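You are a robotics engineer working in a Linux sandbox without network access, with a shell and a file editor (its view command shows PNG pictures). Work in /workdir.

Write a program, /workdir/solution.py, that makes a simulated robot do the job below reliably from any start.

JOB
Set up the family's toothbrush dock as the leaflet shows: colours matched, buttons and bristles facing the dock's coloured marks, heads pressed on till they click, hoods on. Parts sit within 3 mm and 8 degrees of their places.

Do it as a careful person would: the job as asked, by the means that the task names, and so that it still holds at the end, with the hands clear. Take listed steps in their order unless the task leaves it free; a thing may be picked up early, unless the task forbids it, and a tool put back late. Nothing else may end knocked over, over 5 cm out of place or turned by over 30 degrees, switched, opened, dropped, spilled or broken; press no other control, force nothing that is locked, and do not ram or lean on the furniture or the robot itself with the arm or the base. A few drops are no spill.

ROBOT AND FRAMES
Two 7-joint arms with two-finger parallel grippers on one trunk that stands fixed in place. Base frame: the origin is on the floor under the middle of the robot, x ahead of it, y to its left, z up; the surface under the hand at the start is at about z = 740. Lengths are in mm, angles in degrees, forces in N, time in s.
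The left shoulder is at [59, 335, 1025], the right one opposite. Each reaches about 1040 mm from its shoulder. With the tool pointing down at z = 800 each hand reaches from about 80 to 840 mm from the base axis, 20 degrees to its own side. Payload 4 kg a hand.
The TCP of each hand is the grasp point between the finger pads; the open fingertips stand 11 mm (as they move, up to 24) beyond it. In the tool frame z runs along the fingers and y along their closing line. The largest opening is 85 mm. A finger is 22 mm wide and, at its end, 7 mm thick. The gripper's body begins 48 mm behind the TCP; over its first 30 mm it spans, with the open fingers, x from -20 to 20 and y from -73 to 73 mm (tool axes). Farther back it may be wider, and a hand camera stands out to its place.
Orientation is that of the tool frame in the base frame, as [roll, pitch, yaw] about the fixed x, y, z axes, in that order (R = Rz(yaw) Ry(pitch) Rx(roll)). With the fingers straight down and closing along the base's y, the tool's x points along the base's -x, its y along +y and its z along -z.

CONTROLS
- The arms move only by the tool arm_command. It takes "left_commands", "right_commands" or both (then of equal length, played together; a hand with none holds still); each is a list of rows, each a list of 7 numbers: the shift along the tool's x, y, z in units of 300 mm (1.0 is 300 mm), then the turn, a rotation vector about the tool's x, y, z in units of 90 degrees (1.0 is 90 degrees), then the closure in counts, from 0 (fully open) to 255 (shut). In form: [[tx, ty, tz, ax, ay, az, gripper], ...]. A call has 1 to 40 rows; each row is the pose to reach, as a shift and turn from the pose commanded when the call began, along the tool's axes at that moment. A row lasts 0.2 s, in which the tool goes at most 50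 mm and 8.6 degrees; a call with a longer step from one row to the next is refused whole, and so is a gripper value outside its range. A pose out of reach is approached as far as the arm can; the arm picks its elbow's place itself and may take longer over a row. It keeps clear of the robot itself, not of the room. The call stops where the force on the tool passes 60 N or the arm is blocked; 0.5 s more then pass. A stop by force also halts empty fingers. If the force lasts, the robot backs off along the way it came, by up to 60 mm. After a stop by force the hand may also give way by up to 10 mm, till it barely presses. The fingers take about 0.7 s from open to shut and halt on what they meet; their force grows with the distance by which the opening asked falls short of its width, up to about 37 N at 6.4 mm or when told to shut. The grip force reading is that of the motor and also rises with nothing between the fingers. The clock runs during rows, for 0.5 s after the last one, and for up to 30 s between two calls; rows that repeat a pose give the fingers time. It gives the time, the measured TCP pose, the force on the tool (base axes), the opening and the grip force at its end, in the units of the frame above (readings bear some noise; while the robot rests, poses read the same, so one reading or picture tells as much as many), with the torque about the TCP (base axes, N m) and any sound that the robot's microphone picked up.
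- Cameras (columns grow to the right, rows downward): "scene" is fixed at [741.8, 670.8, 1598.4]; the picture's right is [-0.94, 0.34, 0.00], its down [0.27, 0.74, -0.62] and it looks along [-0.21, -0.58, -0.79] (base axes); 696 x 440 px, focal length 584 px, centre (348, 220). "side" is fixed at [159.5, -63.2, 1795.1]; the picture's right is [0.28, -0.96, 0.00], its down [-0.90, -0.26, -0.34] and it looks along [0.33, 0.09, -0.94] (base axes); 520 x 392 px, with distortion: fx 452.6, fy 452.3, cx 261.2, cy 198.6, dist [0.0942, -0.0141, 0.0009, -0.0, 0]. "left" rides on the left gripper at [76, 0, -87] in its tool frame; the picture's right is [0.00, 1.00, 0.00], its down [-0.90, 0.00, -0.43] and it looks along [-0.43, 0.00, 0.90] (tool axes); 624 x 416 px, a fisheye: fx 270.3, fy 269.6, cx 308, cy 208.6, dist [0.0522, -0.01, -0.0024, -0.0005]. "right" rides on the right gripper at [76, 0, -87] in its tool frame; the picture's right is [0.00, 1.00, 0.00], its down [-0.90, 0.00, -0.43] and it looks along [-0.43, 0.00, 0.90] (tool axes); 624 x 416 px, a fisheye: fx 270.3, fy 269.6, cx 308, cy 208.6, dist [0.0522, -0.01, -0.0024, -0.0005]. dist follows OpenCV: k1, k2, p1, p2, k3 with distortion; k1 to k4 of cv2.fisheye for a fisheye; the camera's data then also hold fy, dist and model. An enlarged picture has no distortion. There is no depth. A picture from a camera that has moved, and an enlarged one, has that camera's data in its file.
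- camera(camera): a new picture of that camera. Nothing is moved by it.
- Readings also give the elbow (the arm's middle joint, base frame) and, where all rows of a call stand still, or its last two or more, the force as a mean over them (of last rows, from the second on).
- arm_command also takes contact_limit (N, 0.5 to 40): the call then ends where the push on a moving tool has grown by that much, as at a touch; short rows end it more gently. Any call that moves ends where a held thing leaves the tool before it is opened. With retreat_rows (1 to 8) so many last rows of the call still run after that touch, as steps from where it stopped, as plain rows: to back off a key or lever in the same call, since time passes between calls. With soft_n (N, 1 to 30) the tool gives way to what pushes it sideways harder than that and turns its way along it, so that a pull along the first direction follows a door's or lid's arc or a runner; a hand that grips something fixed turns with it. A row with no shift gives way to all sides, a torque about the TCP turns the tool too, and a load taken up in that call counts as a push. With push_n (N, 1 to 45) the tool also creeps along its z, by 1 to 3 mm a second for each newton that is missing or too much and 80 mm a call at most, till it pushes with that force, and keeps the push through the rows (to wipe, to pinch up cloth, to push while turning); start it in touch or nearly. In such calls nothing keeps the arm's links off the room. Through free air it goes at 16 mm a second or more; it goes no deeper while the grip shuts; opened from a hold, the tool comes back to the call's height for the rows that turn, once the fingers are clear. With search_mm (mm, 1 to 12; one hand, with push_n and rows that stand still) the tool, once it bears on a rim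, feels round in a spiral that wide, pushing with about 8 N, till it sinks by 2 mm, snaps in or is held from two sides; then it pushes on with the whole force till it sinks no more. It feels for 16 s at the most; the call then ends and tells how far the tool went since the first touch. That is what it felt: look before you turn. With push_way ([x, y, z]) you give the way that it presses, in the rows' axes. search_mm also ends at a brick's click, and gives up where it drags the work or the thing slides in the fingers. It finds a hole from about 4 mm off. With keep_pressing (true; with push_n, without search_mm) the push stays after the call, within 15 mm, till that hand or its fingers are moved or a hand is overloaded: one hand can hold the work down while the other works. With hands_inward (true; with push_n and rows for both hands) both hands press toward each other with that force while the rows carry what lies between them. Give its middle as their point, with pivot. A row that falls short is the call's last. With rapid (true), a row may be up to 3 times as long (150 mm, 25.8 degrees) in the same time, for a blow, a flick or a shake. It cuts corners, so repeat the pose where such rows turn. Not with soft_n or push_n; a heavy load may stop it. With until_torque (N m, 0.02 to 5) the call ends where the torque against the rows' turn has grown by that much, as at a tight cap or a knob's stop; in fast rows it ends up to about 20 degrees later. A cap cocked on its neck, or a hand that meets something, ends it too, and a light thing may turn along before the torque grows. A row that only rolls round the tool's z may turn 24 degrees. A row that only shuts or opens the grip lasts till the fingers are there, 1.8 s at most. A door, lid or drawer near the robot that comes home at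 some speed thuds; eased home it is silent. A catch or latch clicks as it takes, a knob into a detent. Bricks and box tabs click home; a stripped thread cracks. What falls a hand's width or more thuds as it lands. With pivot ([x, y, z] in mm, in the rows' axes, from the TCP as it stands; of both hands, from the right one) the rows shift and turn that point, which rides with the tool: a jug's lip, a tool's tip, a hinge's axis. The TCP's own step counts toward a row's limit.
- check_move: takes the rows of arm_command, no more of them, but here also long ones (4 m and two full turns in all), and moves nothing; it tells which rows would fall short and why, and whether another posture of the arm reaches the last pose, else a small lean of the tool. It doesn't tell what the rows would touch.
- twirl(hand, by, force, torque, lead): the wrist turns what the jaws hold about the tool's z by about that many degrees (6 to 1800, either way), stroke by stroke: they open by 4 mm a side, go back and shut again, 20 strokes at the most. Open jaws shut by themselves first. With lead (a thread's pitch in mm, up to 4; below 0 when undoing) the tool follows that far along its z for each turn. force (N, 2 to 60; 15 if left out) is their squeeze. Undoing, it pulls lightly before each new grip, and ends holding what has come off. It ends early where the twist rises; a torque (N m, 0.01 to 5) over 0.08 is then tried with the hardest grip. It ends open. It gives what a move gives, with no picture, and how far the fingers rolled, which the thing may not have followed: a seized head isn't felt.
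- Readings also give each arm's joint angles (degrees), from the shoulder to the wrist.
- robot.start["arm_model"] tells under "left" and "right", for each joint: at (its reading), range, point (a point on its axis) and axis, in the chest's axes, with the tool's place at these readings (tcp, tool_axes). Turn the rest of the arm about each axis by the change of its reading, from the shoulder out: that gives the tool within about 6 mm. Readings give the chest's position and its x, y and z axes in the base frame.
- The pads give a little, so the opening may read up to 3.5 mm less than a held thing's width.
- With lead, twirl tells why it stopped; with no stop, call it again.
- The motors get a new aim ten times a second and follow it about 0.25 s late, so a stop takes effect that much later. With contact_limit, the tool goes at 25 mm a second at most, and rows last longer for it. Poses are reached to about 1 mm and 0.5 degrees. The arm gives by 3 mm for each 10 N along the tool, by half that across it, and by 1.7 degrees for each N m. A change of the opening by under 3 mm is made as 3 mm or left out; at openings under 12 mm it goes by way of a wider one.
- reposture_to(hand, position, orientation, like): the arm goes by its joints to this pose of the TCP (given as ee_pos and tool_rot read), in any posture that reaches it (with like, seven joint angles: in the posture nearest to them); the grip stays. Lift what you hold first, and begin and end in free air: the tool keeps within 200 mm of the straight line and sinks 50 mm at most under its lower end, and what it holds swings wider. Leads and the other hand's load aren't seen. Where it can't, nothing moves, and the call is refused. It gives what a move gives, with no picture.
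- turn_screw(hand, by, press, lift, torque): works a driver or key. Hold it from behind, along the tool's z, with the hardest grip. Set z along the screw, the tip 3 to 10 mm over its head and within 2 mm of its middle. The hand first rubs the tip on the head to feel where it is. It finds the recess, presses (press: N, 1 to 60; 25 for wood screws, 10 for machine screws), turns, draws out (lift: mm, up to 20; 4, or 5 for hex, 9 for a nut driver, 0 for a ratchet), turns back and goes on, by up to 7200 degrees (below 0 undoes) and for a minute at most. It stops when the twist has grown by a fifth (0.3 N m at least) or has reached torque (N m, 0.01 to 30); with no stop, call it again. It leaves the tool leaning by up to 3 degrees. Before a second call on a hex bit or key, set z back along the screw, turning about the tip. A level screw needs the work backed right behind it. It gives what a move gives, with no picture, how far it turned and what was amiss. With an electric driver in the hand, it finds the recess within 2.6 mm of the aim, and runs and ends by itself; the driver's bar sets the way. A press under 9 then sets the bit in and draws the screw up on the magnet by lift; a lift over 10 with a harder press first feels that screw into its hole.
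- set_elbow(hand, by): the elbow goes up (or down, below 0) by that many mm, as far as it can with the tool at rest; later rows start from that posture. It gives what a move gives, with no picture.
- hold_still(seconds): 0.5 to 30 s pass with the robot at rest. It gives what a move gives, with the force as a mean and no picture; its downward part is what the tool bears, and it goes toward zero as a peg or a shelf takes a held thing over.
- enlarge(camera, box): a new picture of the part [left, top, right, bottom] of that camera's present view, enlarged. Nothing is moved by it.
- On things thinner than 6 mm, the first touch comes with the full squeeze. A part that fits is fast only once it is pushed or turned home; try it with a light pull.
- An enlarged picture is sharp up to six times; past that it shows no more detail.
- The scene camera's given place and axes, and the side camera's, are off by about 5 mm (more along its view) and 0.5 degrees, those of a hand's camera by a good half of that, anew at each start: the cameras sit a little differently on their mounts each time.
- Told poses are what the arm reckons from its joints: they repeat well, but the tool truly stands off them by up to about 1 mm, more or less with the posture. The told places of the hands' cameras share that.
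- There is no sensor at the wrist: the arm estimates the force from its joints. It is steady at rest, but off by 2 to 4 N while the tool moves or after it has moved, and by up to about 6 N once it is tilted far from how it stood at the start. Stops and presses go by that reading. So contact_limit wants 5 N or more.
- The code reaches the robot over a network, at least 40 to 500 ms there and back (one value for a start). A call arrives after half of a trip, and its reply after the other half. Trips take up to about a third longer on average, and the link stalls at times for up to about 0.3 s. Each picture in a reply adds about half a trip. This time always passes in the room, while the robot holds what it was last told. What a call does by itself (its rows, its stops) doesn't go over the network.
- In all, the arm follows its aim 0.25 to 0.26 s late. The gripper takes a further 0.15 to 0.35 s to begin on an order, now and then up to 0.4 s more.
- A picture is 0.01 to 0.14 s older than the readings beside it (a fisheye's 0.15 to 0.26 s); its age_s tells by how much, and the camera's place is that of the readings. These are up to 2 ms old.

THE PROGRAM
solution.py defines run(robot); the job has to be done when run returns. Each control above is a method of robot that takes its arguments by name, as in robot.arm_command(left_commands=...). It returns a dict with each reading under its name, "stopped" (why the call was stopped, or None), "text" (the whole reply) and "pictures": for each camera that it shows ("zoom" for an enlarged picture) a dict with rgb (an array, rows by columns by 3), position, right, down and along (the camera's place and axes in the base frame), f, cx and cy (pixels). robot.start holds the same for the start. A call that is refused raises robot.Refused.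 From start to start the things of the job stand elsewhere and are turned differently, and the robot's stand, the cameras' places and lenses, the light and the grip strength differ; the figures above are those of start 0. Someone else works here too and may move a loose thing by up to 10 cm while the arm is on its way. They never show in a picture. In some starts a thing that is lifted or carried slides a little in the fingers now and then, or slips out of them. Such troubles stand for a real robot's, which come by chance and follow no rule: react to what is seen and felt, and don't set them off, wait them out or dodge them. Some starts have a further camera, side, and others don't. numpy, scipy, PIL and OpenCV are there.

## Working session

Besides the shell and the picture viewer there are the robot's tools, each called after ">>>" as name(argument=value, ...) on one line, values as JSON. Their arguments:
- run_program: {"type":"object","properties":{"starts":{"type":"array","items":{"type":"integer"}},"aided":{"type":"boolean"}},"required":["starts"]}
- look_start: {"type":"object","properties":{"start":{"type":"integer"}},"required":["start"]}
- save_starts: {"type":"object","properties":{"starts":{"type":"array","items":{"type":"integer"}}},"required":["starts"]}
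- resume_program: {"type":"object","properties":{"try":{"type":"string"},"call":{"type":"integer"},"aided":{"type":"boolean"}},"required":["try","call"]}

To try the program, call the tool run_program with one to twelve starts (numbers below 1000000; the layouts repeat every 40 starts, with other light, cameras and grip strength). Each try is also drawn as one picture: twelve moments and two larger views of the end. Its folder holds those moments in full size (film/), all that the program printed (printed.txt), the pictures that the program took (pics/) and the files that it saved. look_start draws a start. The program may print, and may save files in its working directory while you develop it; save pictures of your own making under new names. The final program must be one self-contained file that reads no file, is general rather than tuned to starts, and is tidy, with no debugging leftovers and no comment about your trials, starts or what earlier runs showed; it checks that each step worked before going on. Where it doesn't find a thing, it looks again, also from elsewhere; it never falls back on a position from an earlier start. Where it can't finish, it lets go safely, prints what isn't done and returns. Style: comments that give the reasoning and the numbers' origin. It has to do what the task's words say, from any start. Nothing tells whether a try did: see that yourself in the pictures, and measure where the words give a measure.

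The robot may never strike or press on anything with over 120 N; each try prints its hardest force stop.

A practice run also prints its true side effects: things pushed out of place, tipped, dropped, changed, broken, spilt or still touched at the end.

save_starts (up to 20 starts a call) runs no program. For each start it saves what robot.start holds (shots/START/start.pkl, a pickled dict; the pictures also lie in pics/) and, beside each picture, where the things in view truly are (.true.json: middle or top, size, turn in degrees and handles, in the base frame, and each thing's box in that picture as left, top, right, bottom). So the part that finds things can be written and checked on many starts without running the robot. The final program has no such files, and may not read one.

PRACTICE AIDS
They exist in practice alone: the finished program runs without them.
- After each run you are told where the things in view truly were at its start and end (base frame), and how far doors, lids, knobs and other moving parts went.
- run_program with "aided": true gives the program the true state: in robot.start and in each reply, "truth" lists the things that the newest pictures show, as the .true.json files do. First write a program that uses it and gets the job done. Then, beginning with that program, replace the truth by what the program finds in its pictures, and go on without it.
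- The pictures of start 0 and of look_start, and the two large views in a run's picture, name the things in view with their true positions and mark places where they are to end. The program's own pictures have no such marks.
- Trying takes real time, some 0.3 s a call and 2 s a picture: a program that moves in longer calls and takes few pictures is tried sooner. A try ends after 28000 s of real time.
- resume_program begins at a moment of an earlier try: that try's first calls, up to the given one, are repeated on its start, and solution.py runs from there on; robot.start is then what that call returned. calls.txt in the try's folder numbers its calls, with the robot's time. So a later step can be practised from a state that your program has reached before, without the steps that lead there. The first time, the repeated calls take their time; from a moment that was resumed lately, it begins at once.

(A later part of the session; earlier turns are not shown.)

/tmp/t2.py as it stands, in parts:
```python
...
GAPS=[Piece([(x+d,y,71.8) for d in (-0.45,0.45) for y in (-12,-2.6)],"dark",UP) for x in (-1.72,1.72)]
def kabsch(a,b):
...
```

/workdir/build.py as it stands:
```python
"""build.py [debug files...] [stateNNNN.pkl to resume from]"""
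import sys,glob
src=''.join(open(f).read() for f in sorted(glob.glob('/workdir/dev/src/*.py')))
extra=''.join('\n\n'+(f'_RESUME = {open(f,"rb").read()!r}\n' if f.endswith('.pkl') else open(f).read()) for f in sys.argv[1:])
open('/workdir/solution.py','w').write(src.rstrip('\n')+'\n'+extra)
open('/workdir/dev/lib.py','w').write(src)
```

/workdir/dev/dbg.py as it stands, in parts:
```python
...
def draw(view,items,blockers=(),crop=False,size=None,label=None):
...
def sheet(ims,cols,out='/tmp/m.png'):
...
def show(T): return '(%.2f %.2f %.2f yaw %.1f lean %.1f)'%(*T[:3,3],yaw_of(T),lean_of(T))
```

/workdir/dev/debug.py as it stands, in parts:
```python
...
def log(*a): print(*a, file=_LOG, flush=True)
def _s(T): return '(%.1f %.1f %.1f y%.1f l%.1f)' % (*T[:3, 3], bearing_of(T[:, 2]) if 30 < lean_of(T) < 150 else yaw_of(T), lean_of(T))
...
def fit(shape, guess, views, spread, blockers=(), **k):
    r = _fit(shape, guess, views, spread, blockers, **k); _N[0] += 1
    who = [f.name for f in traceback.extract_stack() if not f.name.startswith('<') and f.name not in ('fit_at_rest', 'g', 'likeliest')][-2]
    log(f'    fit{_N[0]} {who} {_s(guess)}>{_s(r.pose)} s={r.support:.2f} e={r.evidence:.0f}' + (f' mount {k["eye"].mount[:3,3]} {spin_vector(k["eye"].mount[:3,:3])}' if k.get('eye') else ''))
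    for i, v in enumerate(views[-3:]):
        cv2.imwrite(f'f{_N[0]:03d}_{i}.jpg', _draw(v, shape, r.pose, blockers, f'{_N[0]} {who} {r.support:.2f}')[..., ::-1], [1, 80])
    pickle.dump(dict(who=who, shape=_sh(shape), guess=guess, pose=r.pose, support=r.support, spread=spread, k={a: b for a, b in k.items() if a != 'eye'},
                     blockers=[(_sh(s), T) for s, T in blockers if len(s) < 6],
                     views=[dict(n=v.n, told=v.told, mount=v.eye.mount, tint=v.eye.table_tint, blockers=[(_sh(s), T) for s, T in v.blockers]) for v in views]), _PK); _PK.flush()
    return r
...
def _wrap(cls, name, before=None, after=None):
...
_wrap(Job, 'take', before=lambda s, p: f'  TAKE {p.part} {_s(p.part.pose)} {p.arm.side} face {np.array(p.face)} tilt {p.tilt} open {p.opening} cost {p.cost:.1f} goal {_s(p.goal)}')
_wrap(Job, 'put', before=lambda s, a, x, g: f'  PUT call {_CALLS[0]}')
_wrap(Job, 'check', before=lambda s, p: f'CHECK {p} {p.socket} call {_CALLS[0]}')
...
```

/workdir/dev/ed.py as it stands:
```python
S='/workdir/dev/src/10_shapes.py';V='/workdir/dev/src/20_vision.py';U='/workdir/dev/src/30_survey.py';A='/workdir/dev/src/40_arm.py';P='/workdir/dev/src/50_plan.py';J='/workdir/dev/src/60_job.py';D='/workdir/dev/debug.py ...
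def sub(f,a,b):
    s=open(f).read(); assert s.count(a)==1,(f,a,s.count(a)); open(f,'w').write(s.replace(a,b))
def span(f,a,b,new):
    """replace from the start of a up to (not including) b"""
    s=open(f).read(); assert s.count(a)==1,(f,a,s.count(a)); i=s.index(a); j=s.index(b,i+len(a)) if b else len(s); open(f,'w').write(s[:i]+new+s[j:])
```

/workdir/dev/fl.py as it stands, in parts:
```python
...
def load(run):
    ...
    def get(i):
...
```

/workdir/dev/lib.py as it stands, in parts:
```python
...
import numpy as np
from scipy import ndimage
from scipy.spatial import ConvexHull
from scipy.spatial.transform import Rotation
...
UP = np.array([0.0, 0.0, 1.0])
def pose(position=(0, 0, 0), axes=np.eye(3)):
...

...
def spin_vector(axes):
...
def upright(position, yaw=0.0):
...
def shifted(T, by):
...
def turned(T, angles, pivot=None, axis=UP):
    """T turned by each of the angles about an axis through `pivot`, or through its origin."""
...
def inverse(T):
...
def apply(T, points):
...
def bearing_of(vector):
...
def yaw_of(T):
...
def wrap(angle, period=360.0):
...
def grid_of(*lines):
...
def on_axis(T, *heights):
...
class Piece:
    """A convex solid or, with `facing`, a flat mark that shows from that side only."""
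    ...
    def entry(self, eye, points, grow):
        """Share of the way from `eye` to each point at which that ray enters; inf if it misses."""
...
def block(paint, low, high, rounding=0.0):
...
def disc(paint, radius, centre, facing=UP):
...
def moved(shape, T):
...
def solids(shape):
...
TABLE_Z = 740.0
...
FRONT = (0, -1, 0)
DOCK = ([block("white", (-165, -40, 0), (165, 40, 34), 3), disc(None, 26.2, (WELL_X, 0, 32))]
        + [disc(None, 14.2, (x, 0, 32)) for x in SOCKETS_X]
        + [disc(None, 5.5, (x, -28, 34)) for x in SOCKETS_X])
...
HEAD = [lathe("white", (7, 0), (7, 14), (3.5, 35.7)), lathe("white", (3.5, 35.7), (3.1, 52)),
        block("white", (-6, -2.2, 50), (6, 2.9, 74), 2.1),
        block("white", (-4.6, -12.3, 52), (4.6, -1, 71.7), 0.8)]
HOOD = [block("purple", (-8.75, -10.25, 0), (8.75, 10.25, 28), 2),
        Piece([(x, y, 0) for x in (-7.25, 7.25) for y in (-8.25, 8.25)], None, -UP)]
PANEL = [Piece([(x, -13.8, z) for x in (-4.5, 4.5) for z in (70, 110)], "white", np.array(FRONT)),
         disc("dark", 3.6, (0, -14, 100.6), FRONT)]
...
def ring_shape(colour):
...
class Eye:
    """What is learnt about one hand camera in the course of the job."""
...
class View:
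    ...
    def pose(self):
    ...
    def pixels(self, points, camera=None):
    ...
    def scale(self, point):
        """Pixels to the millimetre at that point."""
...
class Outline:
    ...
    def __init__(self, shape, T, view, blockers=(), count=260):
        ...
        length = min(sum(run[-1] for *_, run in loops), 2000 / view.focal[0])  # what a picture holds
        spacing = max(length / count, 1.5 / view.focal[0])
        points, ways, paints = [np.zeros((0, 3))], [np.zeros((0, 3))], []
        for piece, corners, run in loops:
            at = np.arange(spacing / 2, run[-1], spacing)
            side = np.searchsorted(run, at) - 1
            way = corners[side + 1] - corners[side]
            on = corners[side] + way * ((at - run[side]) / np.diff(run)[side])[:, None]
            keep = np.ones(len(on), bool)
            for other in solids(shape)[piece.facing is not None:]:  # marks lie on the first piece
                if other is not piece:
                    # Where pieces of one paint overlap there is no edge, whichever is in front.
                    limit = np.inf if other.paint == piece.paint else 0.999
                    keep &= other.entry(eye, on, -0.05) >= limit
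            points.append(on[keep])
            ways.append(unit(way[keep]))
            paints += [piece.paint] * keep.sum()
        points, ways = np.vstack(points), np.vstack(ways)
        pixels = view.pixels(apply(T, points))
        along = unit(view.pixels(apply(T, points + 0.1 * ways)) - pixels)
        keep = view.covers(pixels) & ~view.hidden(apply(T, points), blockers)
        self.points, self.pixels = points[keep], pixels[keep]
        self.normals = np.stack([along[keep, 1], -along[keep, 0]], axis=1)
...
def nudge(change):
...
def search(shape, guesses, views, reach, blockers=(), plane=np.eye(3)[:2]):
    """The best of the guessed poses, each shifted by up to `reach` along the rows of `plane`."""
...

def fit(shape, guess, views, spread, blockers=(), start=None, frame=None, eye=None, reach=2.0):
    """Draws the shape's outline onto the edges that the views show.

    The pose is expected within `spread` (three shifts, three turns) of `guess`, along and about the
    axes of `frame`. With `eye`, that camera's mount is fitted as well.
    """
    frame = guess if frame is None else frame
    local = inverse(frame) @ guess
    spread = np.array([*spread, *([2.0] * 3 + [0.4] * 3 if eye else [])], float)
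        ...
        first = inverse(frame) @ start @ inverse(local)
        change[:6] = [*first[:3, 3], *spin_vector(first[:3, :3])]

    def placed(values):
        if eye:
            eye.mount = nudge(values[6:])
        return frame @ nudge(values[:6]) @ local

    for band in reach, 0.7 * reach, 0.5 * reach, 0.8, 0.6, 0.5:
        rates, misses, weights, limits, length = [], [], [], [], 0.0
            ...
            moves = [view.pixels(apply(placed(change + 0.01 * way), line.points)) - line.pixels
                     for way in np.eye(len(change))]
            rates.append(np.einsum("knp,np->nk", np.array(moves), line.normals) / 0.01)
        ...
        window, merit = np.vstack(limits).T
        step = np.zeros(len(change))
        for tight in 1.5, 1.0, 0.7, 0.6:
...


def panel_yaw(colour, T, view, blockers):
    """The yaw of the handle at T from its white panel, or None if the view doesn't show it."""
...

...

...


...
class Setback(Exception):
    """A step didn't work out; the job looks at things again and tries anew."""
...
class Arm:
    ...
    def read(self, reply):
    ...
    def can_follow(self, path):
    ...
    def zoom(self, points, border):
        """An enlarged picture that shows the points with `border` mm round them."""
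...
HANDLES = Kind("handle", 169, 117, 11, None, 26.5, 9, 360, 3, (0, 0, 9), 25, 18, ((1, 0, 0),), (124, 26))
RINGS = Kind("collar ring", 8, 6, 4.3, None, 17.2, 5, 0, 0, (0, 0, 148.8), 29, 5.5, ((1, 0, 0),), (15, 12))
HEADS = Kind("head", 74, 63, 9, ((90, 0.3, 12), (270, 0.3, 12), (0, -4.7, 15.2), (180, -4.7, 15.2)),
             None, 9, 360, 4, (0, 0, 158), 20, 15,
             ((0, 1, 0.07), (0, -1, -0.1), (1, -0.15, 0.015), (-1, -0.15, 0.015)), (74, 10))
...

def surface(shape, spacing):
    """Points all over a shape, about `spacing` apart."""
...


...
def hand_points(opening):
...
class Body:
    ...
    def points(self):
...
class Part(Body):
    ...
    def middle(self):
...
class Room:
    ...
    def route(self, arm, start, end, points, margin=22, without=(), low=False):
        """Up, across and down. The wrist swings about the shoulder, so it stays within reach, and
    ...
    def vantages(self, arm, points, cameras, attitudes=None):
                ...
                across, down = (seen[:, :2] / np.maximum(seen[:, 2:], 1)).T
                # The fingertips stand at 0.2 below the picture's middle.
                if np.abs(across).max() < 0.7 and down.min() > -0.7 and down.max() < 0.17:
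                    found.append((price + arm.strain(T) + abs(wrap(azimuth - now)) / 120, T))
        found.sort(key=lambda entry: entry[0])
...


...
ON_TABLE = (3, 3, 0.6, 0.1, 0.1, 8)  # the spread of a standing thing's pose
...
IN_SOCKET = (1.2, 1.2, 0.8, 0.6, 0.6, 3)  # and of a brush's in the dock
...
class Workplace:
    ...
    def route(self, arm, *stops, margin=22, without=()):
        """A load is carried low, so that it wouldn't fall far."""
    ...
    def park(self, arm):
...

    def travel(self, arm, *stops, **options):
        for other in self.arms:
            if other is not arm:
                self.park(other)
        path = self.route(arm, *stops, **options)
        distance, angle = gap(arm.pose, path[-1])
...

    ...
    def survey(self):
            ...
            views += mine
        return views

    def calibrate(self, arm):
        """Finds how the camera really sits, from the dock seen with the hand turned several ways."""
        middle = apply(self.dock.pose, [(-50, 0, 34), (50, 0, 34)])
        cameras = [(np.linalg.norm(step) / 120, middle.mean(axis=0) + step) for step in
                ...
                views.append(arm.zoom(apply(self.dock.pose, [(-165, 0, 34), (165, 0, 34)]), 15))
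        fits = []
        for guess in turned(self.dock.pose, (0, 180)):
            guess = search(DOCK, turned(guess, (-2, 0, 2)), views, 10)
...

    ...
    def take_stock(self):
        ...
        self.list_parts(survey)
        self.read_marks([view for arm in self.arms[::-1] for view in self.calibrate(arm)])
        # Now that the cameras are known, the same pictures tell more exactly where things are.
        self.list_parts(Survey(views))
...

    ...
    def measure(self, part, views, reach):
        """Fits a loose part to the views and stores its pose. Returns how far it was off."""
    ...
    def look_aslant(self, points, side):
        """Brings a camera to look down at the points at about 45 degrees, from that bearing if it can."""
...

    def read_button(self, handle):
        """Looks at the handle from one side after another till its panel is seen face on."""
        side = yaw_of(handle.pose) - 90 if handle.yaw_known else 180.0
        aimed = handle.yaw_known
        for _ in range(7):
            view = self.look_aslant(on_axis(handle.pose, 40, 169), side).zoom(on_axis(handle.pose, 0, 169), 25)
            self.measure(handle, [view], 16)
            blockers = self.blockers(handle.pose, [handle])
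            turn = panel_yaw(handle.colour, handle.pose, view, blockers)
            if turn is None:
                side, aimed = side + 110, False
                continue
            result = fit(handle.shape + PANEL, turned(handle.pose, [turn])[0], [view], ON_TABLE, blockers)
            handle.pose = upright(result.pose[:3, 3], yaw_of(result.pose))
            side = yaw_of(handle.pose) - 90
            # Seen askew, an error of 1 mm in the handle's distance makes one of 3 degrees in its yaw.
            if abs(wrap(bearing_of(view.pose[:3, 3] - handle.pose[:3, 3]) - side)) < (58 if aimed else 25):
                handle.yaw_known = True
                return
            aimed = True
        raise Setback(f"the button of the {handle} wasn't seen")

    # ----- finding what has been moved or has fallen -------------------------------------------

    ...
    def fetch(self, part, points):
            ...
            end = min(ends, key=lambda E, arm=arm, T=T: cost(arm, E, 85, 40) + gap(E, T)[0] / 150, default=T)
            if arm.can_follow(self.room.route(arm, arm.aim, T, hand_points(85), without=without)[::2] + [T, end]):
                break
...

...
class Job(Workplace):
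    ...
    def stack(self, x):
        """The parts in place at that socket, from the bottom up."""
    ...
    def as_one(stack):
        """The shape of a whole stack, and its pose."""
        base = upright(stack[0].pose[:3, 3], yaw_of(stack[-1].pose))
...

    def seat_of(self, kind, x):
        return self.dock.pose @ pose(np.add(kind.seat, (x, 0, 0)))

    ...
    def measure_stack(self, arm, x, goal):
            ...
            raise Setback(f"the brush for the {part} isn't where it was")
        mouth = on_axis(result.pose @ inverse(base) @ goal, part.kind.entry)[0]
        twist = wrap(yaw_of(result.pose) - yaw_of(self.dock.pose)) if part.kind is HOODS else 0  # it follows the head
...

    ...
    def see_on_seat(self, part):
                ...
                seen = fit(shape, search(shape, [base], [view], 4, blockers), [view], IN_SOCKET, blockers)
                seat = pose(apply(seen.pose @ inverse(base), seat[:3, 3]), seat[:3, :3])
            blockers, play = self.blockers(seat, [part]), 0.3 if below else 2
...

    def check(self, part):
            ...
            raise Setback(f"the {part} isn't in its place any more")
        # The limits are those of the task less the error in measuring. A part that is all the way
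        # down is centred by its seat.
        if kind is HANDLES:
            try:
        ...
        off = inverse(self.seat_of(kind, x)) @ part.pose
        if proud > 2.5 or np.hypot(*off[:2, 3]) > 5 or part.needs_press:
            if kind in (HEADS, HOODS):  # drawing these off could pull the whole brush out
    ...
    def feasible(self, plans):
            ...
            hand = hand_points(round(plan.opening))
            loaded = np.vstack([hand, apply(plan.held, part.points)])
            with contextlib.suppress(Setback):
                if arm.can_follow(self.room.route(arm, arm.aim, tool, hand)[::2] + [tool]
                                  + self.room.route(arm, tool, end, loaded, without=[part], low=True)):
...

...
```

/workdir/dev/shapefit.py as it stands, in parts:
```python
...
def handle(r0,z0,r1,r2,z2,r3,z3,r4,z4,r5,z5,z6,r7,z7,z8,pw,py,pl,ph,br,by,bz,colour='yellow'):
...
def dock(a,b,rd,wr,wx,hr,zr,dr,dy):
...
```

```bash
cd /workdir && cat > /tmp/t3.py <<'EOF'
import sys,re; sys.path.insert(0,'/workdir/dev')
from fl import *
cases=[]
for run in '023_start7','023_start8','023_start9','023_start10','023_start11','016_start2','014_start0':
    L=load(run); truth=[]; seen={}
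    for l in open(glob.glob(f'/workdir/runs/{run}*')[0]+'/log.txt'):
        for m in re.finditer(r'(\w+) handle \[\s*(-?\d+)\s+(-?\d+)\s+(-?\d+)\] y(-?\d+)',l) if 'truth' in l else (): seen[m.group(1)]=[float(x) for x in m.groups()[1:]]
        m=re.match(r'    fit(\d+) read_button',l)
        if m:
            f=L(int(m.group(1))); t=seen[f['shape'][0].paint]
            if np.hypot(*(f['pose'][:2,3]-t[:2]))<5 and f['pose'][2,3]<745: cases.append((f,t[3]))
            elif run=='023_start11' and int(m.group(1))<55: cases.append((f,{26:95.5,30:91,43:94,54:97}[int(m.group(1))]))
print(len(cases))
def panel(p,b,thick):
    if thick: return [block("panel",(-4.5,-p,70),(4.5,-12,110),0.5),disc("dark",3.6,(0,-b,100.6),FRONT)]
    return [Piece([(x, -p, z) for x in (-4.5, 4.5) for z in (70, 110)], "white", np.array(FRONT)),disc("dark", 3.6, (0, -b, 100.6), FRONT)]
for p,b,thick in (13.8,14,0),(14.4,15,0),(14.4,15,1),(14.7,15.4,1),(14.1,14.6,1):
    R=[]
    for f,y in cases:
        v=f['views'][0]; sh=f['shape'][:4]+panel(p,b,thick)
        r=fit(sh,f['pose'],[v],ON_TABLE,f['blockers'])
        R.append((wrap(bearing_of(v.pose[:3,3]-r.pose[:3,3])-y+90),wrap(yaw_of(r.pose)-y),r.support))
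    R=np.array(R); R=R[np.argsort(R[:,0])]
    print(p,b,thick,'sd %.2f'%R[:,1].std(),'support %.3f'%R[:,2].mean(),'slope',np.polyfit(np.tan(np.radians(np.clip(R[:,0],-65,65))),R[:,1],1))
    print('   ',' '.join('%d:%.1f'%(a,e) for a,e,_ in R if abs(a)>22))
EOF
python3 /tmp/t3.py
```

```text
52
13.8 14 0 sd 2.31 support 0.888 slope [ 2.56 -0.13]
    -51:-3.3 -50:-2.2 -50:-4.0 -50:-3.9 -44:-2.9 -43:-3.2 -42:-3.3 -42:-3.4 -26:-1.7 -26:-2.1 24:1.9 26:2.1 31:2.2 34:2.0 36:2.7 37:2.4 38:2.7 43:3.7 44:-0.6 44:3.0 48:3.0 50:4.1 51:3.3 54:4.7 58:4.8 67:5.4 72:0.0
14.4 15 0 sd 3.70 support 0.821 slope [ 4.2  -0.16]
    -51:-5.7 -50:-4.6 -50:-6.6 -50:-6.2 -44:-4.9 -43:-5.1 -42:-5.0 -42:-5.3 -26:-2.9 -26:-3.3 24:3.1 26:3.5 31:3.7 34:3.9 36:4.4 37:4.3 38:4.4 43:5.5 44:1.3 44:4.9 48:5.1 50:6.3 51:5.7 54:7.0 58:7.5 67:8.4 72:0.0
14.4 15 1 sd 2.82 support 0.850 slope [2.92 0.33]
    -51:-4.2 -50:-3.1 -50:-3.8 -50:-4.1 -44:-3.4 -43:-3.8 -42:1.6 -42:1.6 -26:-1.7 -26:-2.1 24:1.9 26:2.0 31:2.3 34:4.0 36:4.4 36:2.9 38:4.2 43:4.5 44:2.2 44:3.9 48:3.4 50:5.3 51:3.3 54:5.5 58:8.0 67:8.7 72:-0.8
14.7 15.4 1 sd 4.72 support 0.837 slope [4.86 0.22]
    -51:-7.5 -50:-5.7 -50:-6.9 -50:-7.0 -44:-5.0 -43:-5.2 -42:0.2 -42:0.4 -26:-2.5 -26:-2.8 24:2.6 26:2.9 31:3.4 34:-5.9 36:5.3 37:4.8 38:5.9 43:6.3 44:4.2 44:5.5 48:7.2 50:8.8 51:8.9 54:10.0 58:11.5 67:16.1 72:-1.5
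14.1 14.6 1 sd 1.78 support 0.878 slope [1.15 0.46]
    -51:-1.5 -50:-0.5 -50:-1.9 -50:-1.2 -44:-1.5 -43:-2.3 -42:5.1 -42:5.2 -26:-1.0 -26:-1.4 24:0.8 26:1.3 31:1.5 34:2.2 36:2.7 36:1.7 38:2.5 43:3.0 44:0.8 44:2.0 48:0.4 50:2.1 51:1.1 54:3.8 58:5.3 67:4.7 72:-1.0
```

```bash
cd /workdir && sed -i 's/^for p,b,thick in .*/for p,b,thick in (12.9,13.1,0),(12.8,14,0),(13.1,13.6,0),(13.6,14,1),(13.8,14,1):/' /tmp/t3.py && python3 /tmp/t3.py; cat > /tmp/t4.py <<'EOF'
exec(open('/tmp/t2.py').read().split('rng=')[0])
L=load('023_start9'); ims=[]
for i in 157,174:
    f=L(i); T=kabsch(HEAD[-1].corners,f['shape'][-1].corners); shape=f['shape']+moved(GAPS,T)
    g=search(shape,[f['pose']],f['views'],7,f['blockers']); r=fit(shape,g,f['views'],IN_SOCKET,f['blockers']); print(show(g),show(r.pose),r.support)
    ims+=[draw(v,[(shape,r.pose)],f['blockers'],crop=True,size=320) for v in f['views']]
    print([show(kabsch(a.corners,b.corners)) for a,b in ((ring_shape('red')[0],f['shape'][4]),(HEAD[-1],f['shape'][-1]))])
sheet(ims,4)
EOF
python3 /tmp/t4.py
```

```text
52
12.9 13.1 0 sd 0.96 support 0.822 slope [ 0.11 -0.18]
    -51:-0.4 -50:1.0 -50:-1.2 -50:-0.7 -44:-0.3 -43:-0.6 -42:-0.7 -42:-1.0 -26:-0.1 -26:-0.5 24:0.5 26:0.6 31:0.8 34:-1.2 36:0.1 37:0.2 38:0.1 43:1.2 44:-5.9 44:0.3 48:-0.2 50:1.0 51:-0.1 54:1.0 58:0.2 67:-0.3 72:0.0
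12.8 14 0 sd 0.77 support 0.855 slope [-0.15 -0.16]
    -51:0.0 -50:1.3 -50:-0.8 -50:-0.3 -44:0.2 -43:-0.4 -42:-0.4 -42:-0.6 -26:0.0 -26:-0.3 24:0.0 26:0.3 31:0.2 34:-1.1 36:-0.2 37:0.0 38:-0.1 43:0.9 44:-4.6 44:0.1 48:-0.7 50:0.5 51:-0.6 54:0.4 58:-0.2 67:-1.0 72:0.0
13.1 13.6 0 sd 0.97 support 0.844 slope [ 0.76 -0.16]
    -51:-1.0 -50:0.1 -50:-2.0 -50:-1.5 -44:-0.8 -43:-1.4 -42:-1.3 -42:-1.4 -26:-0.3 -26:-0.7 24:0.4 26:0.9 31:0.9 34:-0.1 36:0.4 37:0.3 38:0.7 43:1.7 44:-3.4 44:0.9 48:0.5 50:1.8 51:0.8 54:1.9 58:1.6 67:1.7 72:0.0
13.6 14 1 sd 1.75 support 0.899 slope [-0.83  0.37]
    -51:1.7 -50:2.9 -50:1.4 -50:1.7 -44:1.8 -43:1.6 -42:9.7 -42:-0.5 -26:0.4 -26:-0.1 24:-0.4 26:-0.2 31:-0.3 34:-0.7 36:-0.1 36:-0.8 38:0.4 43:0.3 44:-1.7 44:-1.7 48:-1.7 50:-0.3 51:-1.0 54:-1.2 58:-1.7 67:5.0 72:-1.2
13.8 14 1 sd 1.47 support 0.904 slope [-0.36  0.33]
    -51:1.3 -50:2.2 -50:1.0 -50:1.1 -44:1.1 -43:0.6 -42:7.6 -42:-1.5 -26:-0.2 -26:-0.7 24:0.1 26:0.3 31:0.4 34:0.4 36:0.9 36:0.5 38:1.6 43:1.5 44:-1.5 44:-0.8 48:-1.4 50:-0.1 51:-0.8 54:0.2 58:-2.1 67:4.7 72:-1.4
(677.35 -73.10 749.44 yaw 89.4 lean 0.3) (677.81 -72.85 746.14 yaw 87.0 lean 0.1) 0.4830508474576271
['(0.34 3.69 142.10 yaw 179.8 lean 0.0)', '(0.50 2.68 151.25 yaw 0.0 lean 0.0)']
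(680.28 -134.10 747.00 yaw 90.7 lean 0.5) (680.30 -132.04 744.83 yaw 87.9 lean 1.0) 0.4423076923076923
['(0.97 2.48 142.59 yaw -178.7 lean 0.0)', '(0.39 1.88 151.79 yaw 0.0 lean 0.0)']
```

View /tmp/m.png

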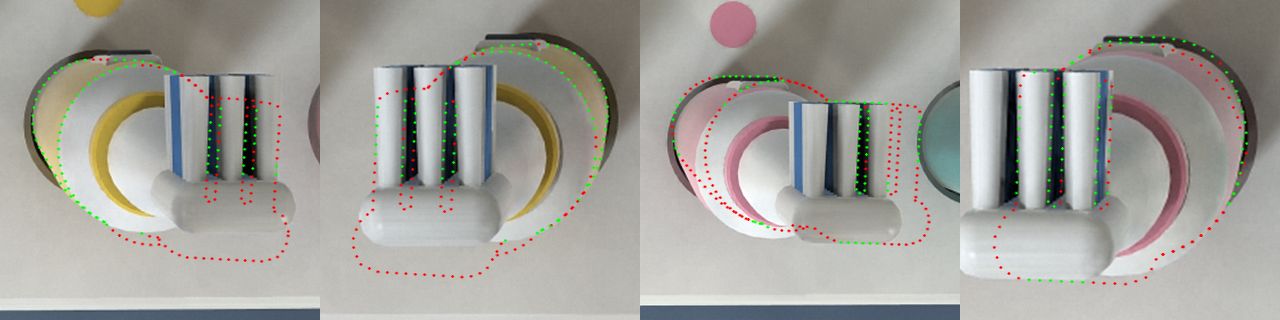

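```bash
cd /workdir && cat > /tmp/e1.py <<'EOF'
import sys; sys.path.insert(0,'/workdir/dev')
from ed import *
span(V,'''            keep = np.ones(len(on), bool)
''','''            points.append(on[keep])''','''            # A point shows no edge if another piece hides it, or if one of its own paint lies next
            # behind it. Marks lie on the first piece.
            keep, nearest = np.ones(len(on), bool), np.full(len(on), np.inf)
            for other in solids(shape)[piece.facing is not None:]:
                if other is not piece:
                    share = other.entry(eye, on, -0.05)
                    keep = np.where(share < nearest, (share > 0.999) & (other.paint != piece.paint), keep)
                    nearest = np.minimum(share, nearest)
''')
sub(S,'''        block("white", (-4.6, -12.3, 52), (4.6, -1, 71.7), 0.8)]
''','''        block("white", (-4.6, -12.3, 52), (4.6, -1, 71.7), 0.8)]
HEAD += [Piece([(x + side, y, 71.8) for side in (-0.45, 0.45) for y in (-12, -2.6)], "dark", UP)
         for x in (-1.72, 1.72)]  # the gaps between the tufts
''')
sub(S,'(x, -13.8, z)','(x, -12.85, z)')
span(J,'''        """The shape of a whole stack, and its pose."""''','''    def seat_of''','''        """The shape of a whole stack in which each part sits right, and its pose."""
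        shapes = [moved(part.shape, pose(np.subtract(part.kind.seat, stack[0].kind.seat))) for part in stack]
        return sum(shapes, []), upright(stack[0].pose[:3, 3], yaw_of(stack[-1].pose))

''')
span(J,'''    def read_button(self, handle):''','''    # ----- finding what''','''    def read_button(self, handle):
        """Looks at the handle from one side after another till its panel is seen about face on."""
        side = yaw_of(handle.pose) - 90 if handle.yaw_known else 180.0
        aimed = handle.yaw_known
        for _ in range(7):
            view = self.look_aslant(on_axis(handle.pose, 60, 169), side).zoom(on_axis(handle.pose, 0, 169), 25)
            self.measure(handle, [view], 16)
            blockers = self.blockers(handle.pose, [handle])
            turn = panel_yaw(handle.colour, handle.pose, view, blockers)
            if turn is not None:
                result = fit(handle.shape + PANEL, turned(handle.pose, [turn])[0], [view], ON_TABLE, blockers)
                handle.pose = upright(result.pose[:3, 3], yaw_of(result.pose))
            askew = abs(wrap(bearing_of(view.pose[:3, 3] - handle.pose[:3, 3]) - yaw_of(handle.pose) + 90))
            # Where no camera gets round far enough to see the panel, the yaw that it was aimed by stands.
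            if (aimed and askew > 45) if turn is None else askew < (65 if aimed else 30):
                handle.yaw_known = True
                return
            aimed = turn is not None
            side = yaw_of(handle.pose) - 90 if aimed else side + 110
        raise Setback(f"the button of the {handle} wasn't seen")

''')
sub(P,'''                # The fingertips stand at 0.2 below the picture's middle.
                if np.abs(across).max() < 0.7 and down.min() > -0.7 and down.max() < 0.17:
''','''                # The open fingers reach up to 0.2 below the picture's middle, the palm to 0.55.
                lowest = np.where(np.abs(across) < 0.17, 0.42, 0.17)
                if np.abs(across).max() < 0.7 and down.min() > -0.7 and (down < lowest).all():
''')
sub(J,'''    def travel(self, arm, *stops, **options):
        for other in self.arms:
            if other is not arm:
                self.park(other)
''','''    def make_way(self, arm):
        self.park(next(other for other in self.arms if other is not arm))

    def travel(self, arm, *stops, **options):
        self.make_way(arm)
''')
sub(J,'''            loaded = np.vstack([hand, apply(plan.held, part.points)])
''','''            loaded = np.vstack([hand, apply(plan.held, part.points)])
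            self.make_way(arm)
''')
sub(J,'''            if arm.can_follow(self.room.route(arm, arm.aim, T, hand_points(85)''','''            self.make_way(arm)
            if arm.can_follow(self.room.route(arm, arm.aim, T, hand_points(85)''')
sub(J,'if proud > 2.5 or','if proud > 3.3 or')
sub(J,'''        # The limits are those of the task less the error in measuring. A part that is all the way
        # down is centred by its seat.
        if kind is HANDLES:''','''        if kind is HANDLES:''')
sub(J,'''        if proud > 3.3 or''','''        # Heights read 1 mm too great, give or take 0.6. A part that is down is centred by its seat.
        if proud > 3.3 or''')
EOF
python3 /tmp/e1.py && python3 build.py dev/debug.py && cat > /tmp/t5.py <<'EOF'
import sys; sys.path.insert(0,'/workdir/dev')
from fl import *
def kabsch(a,b):
    R=Rotation.align_vectors(b-b.mean(0),a-a.mean(0))[0].as_matrix(); return pose(b.mean(0)-R@a.mean(0),R)
rng=np.random.default_rng(0)
for run in '023_start9','023_start10','023_start8':
    L=load(run)
    for i,d in enumerate(L.raw):
        if not d or d['who']!='measure_stack' or len(d['shape'])<6: continue
        f=L(i); out=[]; c=f['shape'][0].paint
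        parts=[Part(k,c if k!=HEADS else None,f['pose']) for k in (HANDLES,RINGS,HEADS)[:2+(len(d['shape'])>6)]]
        shape,_=Job.as_one(parts)
        old=apply(f['pose'],f['shape'][-1].corners.mean(0) if len(parts)==3 else (0,0,165)); loc=shape[-3].corners.mean(0) if len(parts)==3 else (0,0,165)
        for _ in range(2):
            g=shifted(f['pose'],(*rng.uniform(-3,3,2),0))
            r=fit(shape,search(shape,[g],f['views'],7,f['blockers']),f['views'],IN_SOCKET,f['blockers'])
            out.append('%s %.2f'%((apply(r.pose,loc)-old).round(1),r.support))
        print(run[-2:],i,len(parts),'%.2f'%f['support'],' | '.join(out))
EOF
python3 /tmp/t5.py
```

```text
t9 115 2 0.76 [ 0.  -0.2 -0.1] 0.77 | [ 0.  -0.2 -0.1] 0.77
t9 123 2 0.72 [-0. -0.  0.] 0.73 | [-0. -0.  0.] 0.74
t9 131 2 0.67 [-0.1 -0.   0.1] 0.80 | [-0.1 -0.   0.1] 0.80
t9 139 2 0.82 [-0.1  0.1 -0.3] 0.79 | [-0.1  0.1 -0.3] 0.79
t9 148 3 0.80 [ 0.1 -0.  -0.3] 0.79 | [ 0.1 -0.  -0.3] 0.79
t9 157 3 0.37 [ 0.  -3.9 -3.5] 0.78 | [ 0.  -3.9 -3.5] 0.77
t9 174 3 0.40 [-0.3  3.4 -2.8] 0.81 | [-0.3  3.4 -2.8] 0.81
t9 191 3 0.87 [ 0.  -0.  -0.8] 0.84 | [ 0.  -0.  -0.8] 0.84
t9 204 3 0.71 [ 0.1 -0.1 -0.6] 0.77 | [ 0.1 -0.1 -0.6] 0.77
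t9 213 3 0.84 [ 0.1 -0.1 -0.2] 0.89 | [ 0.1 -0.1 -0.3] 0.90
10 98 2 0.55 [-0.  -0.1 -0.3] 0.64 | [-0.  -0.1 -0.3] 0.64
10 106 2 0.67 [ 0.1 -0.1 -0.1] 0.72 | [ 0.1 -0.1 -0.1] 0.72
10 114 2 0.57 [ 0.1  0.  -0.5] 0.71 | [ 0.1  0.  -0.5] 0.71
10 123 2 0.74 [ 0.   0.1 -0.1] 0.80 | [ 0.1  0.1 -0.1] 0.80
10 134 3 0.56 [ 1.1 -1.2 -1.7] 0.75 | [ 1.1 -1.2 -1.7] 0.74
10 143 3 0.45 [ 0.7 -0.5  0.7] 0.66 | [ 0.7 -0.5  0.7] 0.66
10 152 3 0.71 [ 0.3  0.  -0.6] 0.81 | [ 0.3  0.  -0.6] 0.81
10 163 3 0.72 [ 0.1 -0.  -0.5] 0.74 | [ 0.1 -0.  -0.5] 0.73
t8 131 2 0.84 [0.1 0.1 0. ] 0.83 | [0.1 0.1 0. ] 0.83
t8 139 2 0.81 [ 0.1 -0.  -0.1] 0.78 | [ 0.1 -0.  -0.1] 0.78
t8 150 2 0.87 [ 0.  -0.1  0.1] 0.85 | [ 0.  -0.1  0.1] 0.83
t8 159 2 0.78 [0.1 0.  0.3] 0.77 | [0.1 0.  0.3] 0.78
t8 172 3 0.60 [-0.3 -0.1 -1.3] 0.79 | [-0.3 -0.1 -1.4] 0.78
t8 181 3 0.65 [-2.1 -0.2  0.4] 0.86 | [-2.1 -0.2  0.4] 0.86
t8 205 3 0.71 [-2.4 -0.1 -1.5] 0.89 | [-2.4 -0.1 -1.5] 0.89
t8 218 3 0.54 [-3.   0.3 -0.7] 0.76 | [-3.   0.3 -0.7] 0.76
```

```bash
cd /workdir && cat > /tmp/e2.py <<'EOF'
import sys; sys.path.insert(0,'/workdir/dev')
from ed import *
sub(P,'''def surface(shape, spacing):''','''def on_brush(kind):
    """Where a part of this kind sits, in the frame of its brush's handle."""
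    return pose(np.subtract(kind.seat, HANDLES.seat))


def surface(shape, spacing):''')
sub(J,'''        shapes = [moved(part.shape, pose(np.subtract(part.kind.seat, stack[0].kind.seat))) for part in stack]
        return sum(shapes, []), upright(stack[0].pose[:3, 3], yaw_of(stack[-1].pose))
''','''        shape = [piece for part in stack for piece in moved(part.shape, on_brush(part.kind))]
        return shape, upright(stack[0].pose[:3, 3], yaw_of(stack[-1].pose))
''')
sub(J,'on_axis(result.pose @ inverse(base) @ goal, part.kind.entry)','on_axis(result.pose @ on_brush(part.kind), part.kind.entry)')
sub(J,'seat = pose(apply(seen.pose @ inverse(base), seat[:3, 3]), seat[:3, :3])','seat = pose((seen.pose @ on_brush(kind))[:3, 3], seat[:3, :3])')
EOF
python3 /tmp/e2.py && python3 build.py dev/debug.py && cat > /tmp/t6.py <<'EOF'
import sys; sys.path.insert(0,'/workdir/dev')
from fl import *
rng=np.random.default_rng(0)
for run,idx in ('023_start6',(2,3,7)),('023_start11',(1,2,3,4)),('023_start10',(1,2,3,4)):
    L=load(run)
    for i in idx:
        if L.raw[i]['support']<0.6 and run!='023_start6': continue
        f=L(i); eye=Eye()
        for v in f['views']: eye.table_tint=v.eye.table_tint; v.eye=eye
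        T0=upright((880.5,131,740),-12.6) if run=='023_start6' else upright((*f['pose'][:2,3],740),yaw_of(f['pose']))
        errs=[np.zeros(6)]+[np.r_[rng.normal(0,2,3),rng.normal(0,0.3,3)] for _ in range(3)]
        for reaches in (6,),(12,),(12,5):
            out=[]
            for e in errs:
                told=[v.told for v in f['views']]
                for v in f['views']: v.told=v.told@nudge(e)
                eye.mount=np.eye(4)
                g=search(DOCK,turned(T0,(-2,0,2)),f['views'],10)
                for reach in reaches:
                    m=eye.mount; tt=[v.told for v in f['views']]
                    for v in f['views']: v.told=v.told@m
                    r=fit(DOCK,g,f['views'],(5,5,.4,.1,.1,3),eye=eye,reach=reach); g=upright((*r.pose[:2,3],740),yaw_of(r.pose))
                    for v,t in zip(f['views'],tt): v.told=t
                    eye.mount=m@eye.mount
                out.append('%.2f'%r.support)
                if not e.any(): out.append('%s %s %s'%(eye.mount[:3,3],spin_vector(eye.mount[:3,:3]),show(r.pose)))
                for v,t in zip(f['views'],told): v.told=t
            print(run[-2:],i,len(f['views']),reaches,*out)
EOF
python3 /tmp/t6.py
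```

```text
t6 2 4 (6,) 1.00 [-2.5  -1.23  0.41] [0.13 0.17 0.07] (880.48 130.97 740.70 yaw -12.6 lean 0.1) 1.00 0.84 0.59
t6 2 4 (12,) 1.00 [-2.5  -1.23  0.41] [0.13 0.17 0.07] (880.48 130.97 740.70 yaw -12.6 lean 0.1) 1.00 1.00 1.00
t6 2 4 (12, 5) 1.00 [-2.55 -1.23  0.43] [0.13 0.18 0.07] (880.49 130.99 740.68 yaw -12.6 lean 0.1) 1.00 1.00 1.00
t6 3 2 (6,) 0.62 [ 0.51 -0.78  5.33] [ 0.15  0.1  -0.25] (879.54 127.98 740.25 yaw -12.3 lean 0.0) 1.00 0.57 1.00
t6 3 2 (12,) 1.00 [-2.92 -0.86  5.34] [ 0.11 -0.06 -0.26] (879.34 132.34 740.23 yaw -12.2 lean 0.0) 1.00 0.61 1.00
t6 3 2 (12, 5) 1.00 [-3.21 -0.63  5.57] [ 0.12 -0.02 -0.33] (879.26 132.38 740.01 yaw -12.2 lean 0.0) 1.00 0.61 1.00
t6 7 2 (6,) 0.63 [ 0.02 -0.81  5.19] [ 0.15  0.13 -0.19] (879.53 128.20 740.24 yaw -12.3 lean 0.0) 1.00 0.55 0.54
t6 7 2 (12,) 1.00 [-2.87 -0.99  5.17] [ 0.08 -0.08 -0.25] (879.23 132.32 740.22 yaw -12.2 lean 0.0) 1.00 0.54 0.56
t6 7 2 (12, 5) 1.00 [-3.13 -0.78  5.4 ] [ 0.1  -0.04 -0.32] (879.16 132.35 740.01 yaw -12.2 lean 0.0) 1.00 0.54 0.56
11 1 4 (6,) 1.00 [-3.64  0.95 -2.23] [ 0.21 -0.02 -0.18] (742.79 6.16 740.53 yaw 95.0 lean 0.1) 1.00 1.00 0.95
11 1 4 (12,) 1.00 [-3.63  0.95 -2.23] [ 0.21 -0.02 -0.18] (742.79 6.16 740.53 yaw 95.0 lean 0.1) 1.00 1.00 1.00
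11 1 4 (12, 5) 1.00 [-3.74  1.02 -2.22] [ 0.22 -0.   -0.19] (742.80 6.17 740.52 yaw 95.0 lean 0.1) 1.00 1.00 1.00
11 3 4 (6,) 1.00 [-2.05  0.44  1.47] [0.18 0.07 0.03] (742.45 5.68 741.07 yaw 95.0 lean 0.0) 1.00 1.00 1.00
11 3 4 (12,) 1.00 [-2.05  0.43  1.47] [0.18 0.07 0.03] (742.45 5.68 741.07 yaw 95.0 lean 0.0) 1.00 1.00 1.00
11 3 4 (12, 5) 1.00 [-2.1   0.48  1.47] [0.19 0.08 0.03] (742.44 5.69 741.07 yaw 95.0 lean 0.0) 1.00 1.00 1.00
10 1 4 (6,) 1.00 [-0.17 -1.04 -2.94] [-0.03 -0.07 -0.16] (678.52 203.95 740.81 yaw 37.5 lean 0.1) 1.00 1.00 1.00
10 1 4 (12,) 1.00 [-0.17 -1.04 -2.94] [-0.03 -0.07 -0.16] (678.52 203.95 740.81 yaw 37.5 lean 0.1) 1.00 1.00 1.00
10 1 4 (12, 5) 1.00 [-0.15 -1.11 -2.98] [-0.04 -0.07 -0.16] (678.52 203.94 740.83 yaw 37.5 lean 0.1) 1.00 1.00 1.00
10 3 4 (6,) 0.99 [-4.5  -0.36 -7.94] [ 0.11  0.05 -0.04] (678.78 203.20 740.27 yaw 37.6 lean 0.0) 1.00 0.68 0.67
10 3 4 (12,) 1.00 [-4.49 -0.38 -7.94] [ 0.11  0.05 -0.04] (678.78 203.20 740.27 yaw 37.6 lean 0.0) 1.00 1.00 0.70
10 3 4 (12, 5) 1.00 [-4.63 -0.39 -8.02] [ 0.11  0.06 -0.05] (678.74 203.25 740.33 yaw 37.6 lean 0.0) 1.00 1.00 1.00
```

```bash
cd /workdir && cp dev/lib.py /tmp/lib_old.py && cat > /tmp/e3.py <<'EOF'
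import sys; sys.path.insert(0,'/workdir/dev')
from ed import *
sub(H,'from scipy import ndimage\n','from scipy import ndimage, optimize\n')
span(V,'def fit(shape, guess','    for band in reach','''def fit(shape, guess, views, spread, blockers=(), start=None, frame=None, reach=2.0):
    """Draws the shape's outline onto the edges that the views show.

    The pose is expected within `spread` (three shifts, three turns) of `guess`, along and about the
    axes of `frame`. The fit begins at `start`, with edges up to `reach` away.
    """
    frame = guess if frame is None else frame
    local, spread, change = inverse(frame) @ guess, np.array(spread, float), np.zeros(6)
    if start is not None:
        first = inverse(frame) @ start @ inverse(local)
        change[:] = [*first[:3, 3], *spin_vector(first[:3, :3])]

    def placed(values):
        return frame @ nudge(values) @ local

''')
sub(V,'for way in np.eye(len(change))]','for way in np.eye(6)]')
sub(V,'step = np.zeros(len(change))','step = np.zeros(6)')
sub(V,'def panel_yaw(','''def solve_mount(guess, doubt, views):
    """The dock's pose and a camera's mount from views of the dock with the hand turned several ways.
    The dock is expected within `doubt` of `guess`, or of that turned round. None if too few views show it."""
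    choices = []
    for T in turned(guess, (0, 180)):
        fits = [fit(DOCK, search(DOCK, turned(T, (-2, 0, 2)), [view], 16), [view], (9, 9, 9, 2, 2, 3), reach=5)
                for view in views]
        choices.append((T, [(view, result.pose) for view, result in zip(views, fits) if result.support > 0.75]))
    guess, sightings = max(choices, key=lambda choice: len(choice[1]))
    if len(sightings) < (1 if doubt < 2 else 2):
        return None
    corners = grid_of((-160, -50, 50, 160), (-35, 35), [34])
    spread = (doubt, doubt, 0.5, 0.1, 0.1, doubt / 3, 3, 3, 5, 0.35, 0.35, 0.35)  # a mount is worst along the view

    def misses(change):
        points = apply(guess @ nudge(change[:6]), corners)
        off = [(view.pixels(points, view.told @ nudge(change[6:])) - view.pixels(apply(T, corners)))
               / view.scale(T[:3, 3]) for view, T in sightings]
        return np.append(np.ravel(off) / 0.15, change / spread)  # a corner is seen to about 0.15 mm

    change = optimize.least_squares(misses, np.zeros(12)).x
    return guess @ nudge(change[:6]), nudge(change[6:])


def panel_yaw(''')
sub(J,'''    def calibrate(self, arm):
        """Finds how the camera really sits, from the dock seen with the hand turned several ways."""
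''','''    def calibrate(self, arm, doubt):
        """Finds how the camera really sits, and where the dock is, which is known within `doubt`."""
''')
span(J,'''        fits = []
        for guess in turned(self.dock.pose, (0, 180)):''','''        return views

    def read_marks''','''        found = solve_mount(self.dock.pose, doubt, views)
        if found is None:
            raise Setback("the dock isn't where the survey put it")
        self.dock.pose, arm.eye.mount = upright((*found[0][:2, 3], TABLE_Z), yaw_of(found[0])), found[1]
''')
sub(J,'''        self.read_marks([view for arm in self.arms[::-1] for view in self.calibrate(arm)])
''','''        # The nearer arm sees the dock from more sides; the other can then do with a single view.
        arms = sorted(self.arms, key=lambda arm: np.linalg.norm(arm.shoulder - self.dock.pose[:3, 3]))
        self.read_marks([view for arm, doubt in zip(arms, (8, 1)) for view in self.calibrate(arm, doubt)])
''')
sub(D,''' + (f' mount {k["eye"].mount[:3,3]} {spin_vector(k["eye"].mount[:3,:3])}' if k.get('eye') else ''))''',')')
sub(D,"_wrap(Job, 'put',","_wrap(Job, 'calibrate', after=lambda s, r, a, d: f'  MOUNT {a.side} {len(r)} views {a.eye.mount[:3,3]} {10 * spin_vector(a.eye.mount[:3,:3])} dock {_s(s.dock.pose)}')\n_wrap(Job, 'put',")
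EOF
python3 /tmp/e3.py && python3 build.py dev/debug.py && cat > /tmp/t6.py <<'EOF'
import sys; sys.path.insert(0,'/workdir/dev')
from fl import *
rng=np.random.default_rng(0)
for run,idx in ('023_start6',(2,3)),('023_start11',(1,3)),('023_start10',(1,3)):
    L=load(run)
    for i in idx:
        f=L(i); eye=Eye()
        for v in f['views']: eye.table_tint=v.eye.table_tint; v.eye=eye
        T0=upright((880.5,131,740),-12.6) if run=='023_start6' else upright((*f['pose'][:2,3],740),yaw_of(f['pose']))
        told=[v.told for v in f['views']]
        for e,doubt,n in [(np.zeros(6),8,4),(np.zeros(6),1,4),(np.zeros(6),1,1)]+[(np.r_[rng.normal(0,3,3),rng.normal(0,0.3,3)],8,4) for _ in range(2)]:
            for v,t in zip(f['views'],told): v.told=t@nudge(e)
            t0=time.time(); r=solve_mount(T0,doubt,f['views'][:n])
            if r is None: print(run,i,None); continue
            m=nudge(e)@r[1]; print(run[-2:],i,len(f['views'][:n]),doubt,m[:3,3],spin_vector(m[:3,:3]),show(r[0]),'%.1fs'%(time.time()-t0))
EOF
python3 /tmp/t6.py
```

```text
t6 2 4 8 [-2.32 -1.29  0.36] [0.1  0.17 0.07] (880.46 130.95 740.78 yaw -12.6 lean 0.2) 1.6s
t6 2 4 1 [-2.32 -1.29  0.36] [0.1  0.17 0.07] (880.46 130.95 740.78 yaw -12.6 lean 0.2) 1.0s
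t6 2 1 1 [-2.03  0.22  1.88] [0.39 0.18 0.04] (880.32 130.85 740.02 yaw -12.6 lean 0.0) 0.3s
t6 2 4 8 [-2.32 -1.28  0.36] [0.1  0.17 0.07] (880.46 130.95 740.79 yaw -12.6 lean 0.2) 1.2s
t6 2 4 8 [-2.   -0.5   0.98] [0.24 0.16 0.14] (880.45 130.53 740.34 yaw -12.7 lean 0.1) 1.1s
t6 3 2 8 [-3.17 -0.62  5.45] [ 0.11 -0.03 -0.38] (879.10 132.43 740.05 yaw -12.1 lean 0.1) 0.5s
t6 3 2 1 [-2.83 -0.88  5.89] [ 0.13 -0.05 -0.17] (879.77 132.23 739.91 yaw -12.3 lean 0.1) 0.4s
t6 3 1 1 [-2.22 -0.96  5.96] [0.19 0.08 0.  ] (880.31 130.75 740.04 yaw -12.5 lean 0.0) 0.2s
t6 3 2 8 [-3.38 -0.48  5.3 ] [ 0.11 -0.   -0.46] (878.83 132.51 740.11 yaw -12.1 lean 0.1) 0.4s
t6 3 2 8 [-3.16 -0.62  5.53] [ 0.13 -0.02 -0.33] (879.23 132.39 740.06 yaw -12.2 lean 0.1) 0.4s
11 1 4 8 [-3.59  0.85 -2.44] [ 0.19 -0.03 -0.18] (742.74 6.14 740.71 yaw 95.0 lean 0.1) 1.0s
11 1 4 1 [-3.59  0.85 -2.44] [ 0.19 -0.03 -0.18] (742.74 6.14 740.71 yaw 95.0 lean 0.1) 0.8s
11 1 1 1 [-3.5  -0.12 -2.02] [ 0.02  0.01 -0.1 ] (742.44 5.99 739.98 yaw 94.9 lean 0.0) 0.2s
11 1 4 8 [-3.56  0.82 -2.46] [ 0.18 -0.03 -0.18] (742.74 6.14 740.72 yaw 95.0 lean 0.1) 0.8s
11 1 4 8 [-3.62  0.87 -2.44] [ 0.19 -0.02 -0.18] (742.74 6.15 740.71 yaw 95.0 lean 0.1) 0.8s
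11 3 4 8 [-2.43  0.5   1.05] [0.17 0.13 0.01] (742.23 5.75 741.55 yaw 95.0 lean 0.1) 1.0s
11 3 4 1 [-2.43  0.5   1.05] [0.17 0.13 0.01] (742.23 5.75 741.55 yaw 95.0 lean 0.1) 1.0s
11 3 1 1 [-1.52  0.49  3.01] [ 0.27  0.03 -0.01] (742.63 5.66 740.03 yaw 95.0 lean 0.0) 0.3s
11 3 4 8 [-2.41  0.52  1.07] [0.18 0.12 0.01] (742.24 5.75 741.53 yaw 95.0 lean 0.1) 1.2s
11 3 4 8 [-2.48  0.48  1.03] [0.17 0.13 0.01] (742.22 5.76 741.57 yaw 95.0 lean 0.1) 1.0s
10 1 4 8 [-0.09 -0.76 -3.09] [ 0.01 -0.08 -0.16] (678.44 203.95 741.07 yaw 37.5 lean 0.1) 1.2s
10 1 4 1 [-0.09 -0.76 -3.09] [ 0.01 -0.08 -0.16] (678.44 203.95 741.07 yaw 37.5 lean 0.1) 0.9s
10 1 1 1 [-0.77 -0.18 -1.79] [ 0.22  0.01 -0.06] (678.42 203.95 739.99 yaw 37.5 lean 0.0) 0.2s
10 1 4 8 [-0.07 -0.79 -3.1 ] [ 0.   -0.08 -0.16] (678.44 203.94 741.08 yaw 37.5 lean 0.1) 0.9s
10 1 4 8 [-0.08 -0.75 -3.08] [ 0.01 -0.08 -0.16] (678.44 203.95 741.06 yaw 37.5 lean 0.1) 0.9s
10 3 4 8 [-4.53 -0.3  -8.07] [ 0.11  0.06 -0.06] (678.57 203.16 740.61 yaw 37.7 lean 0.1) 1.3s
10 3 4 1 [-4.53 -0.3  -8.06] [ 0.11  0.06 -0.06] (678.57 203.16 740.61 yaw 37.7 lean 0.1) 1.1s
10 3 1 1 [-3.01  0.11 -6.94] [ 0.27 -0.08 -0.08] (679.05 203.00 739.93 yaw 37.6 lean 0.0) 0.2s
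10 3 4 8 [-4.54 -0.3  -8.07] [ 0.11  0.06 -0.06] (678.56 203.16 740.62 yaw 37.7 lean 0.1) 1.0s
10 3 4 8 [-4.52 -0.34 -8.07] [ 0.1   0.06 -0.06] (678.59 203.17 740.58 yaw 37.7 lean 0.1) 1.0s
```

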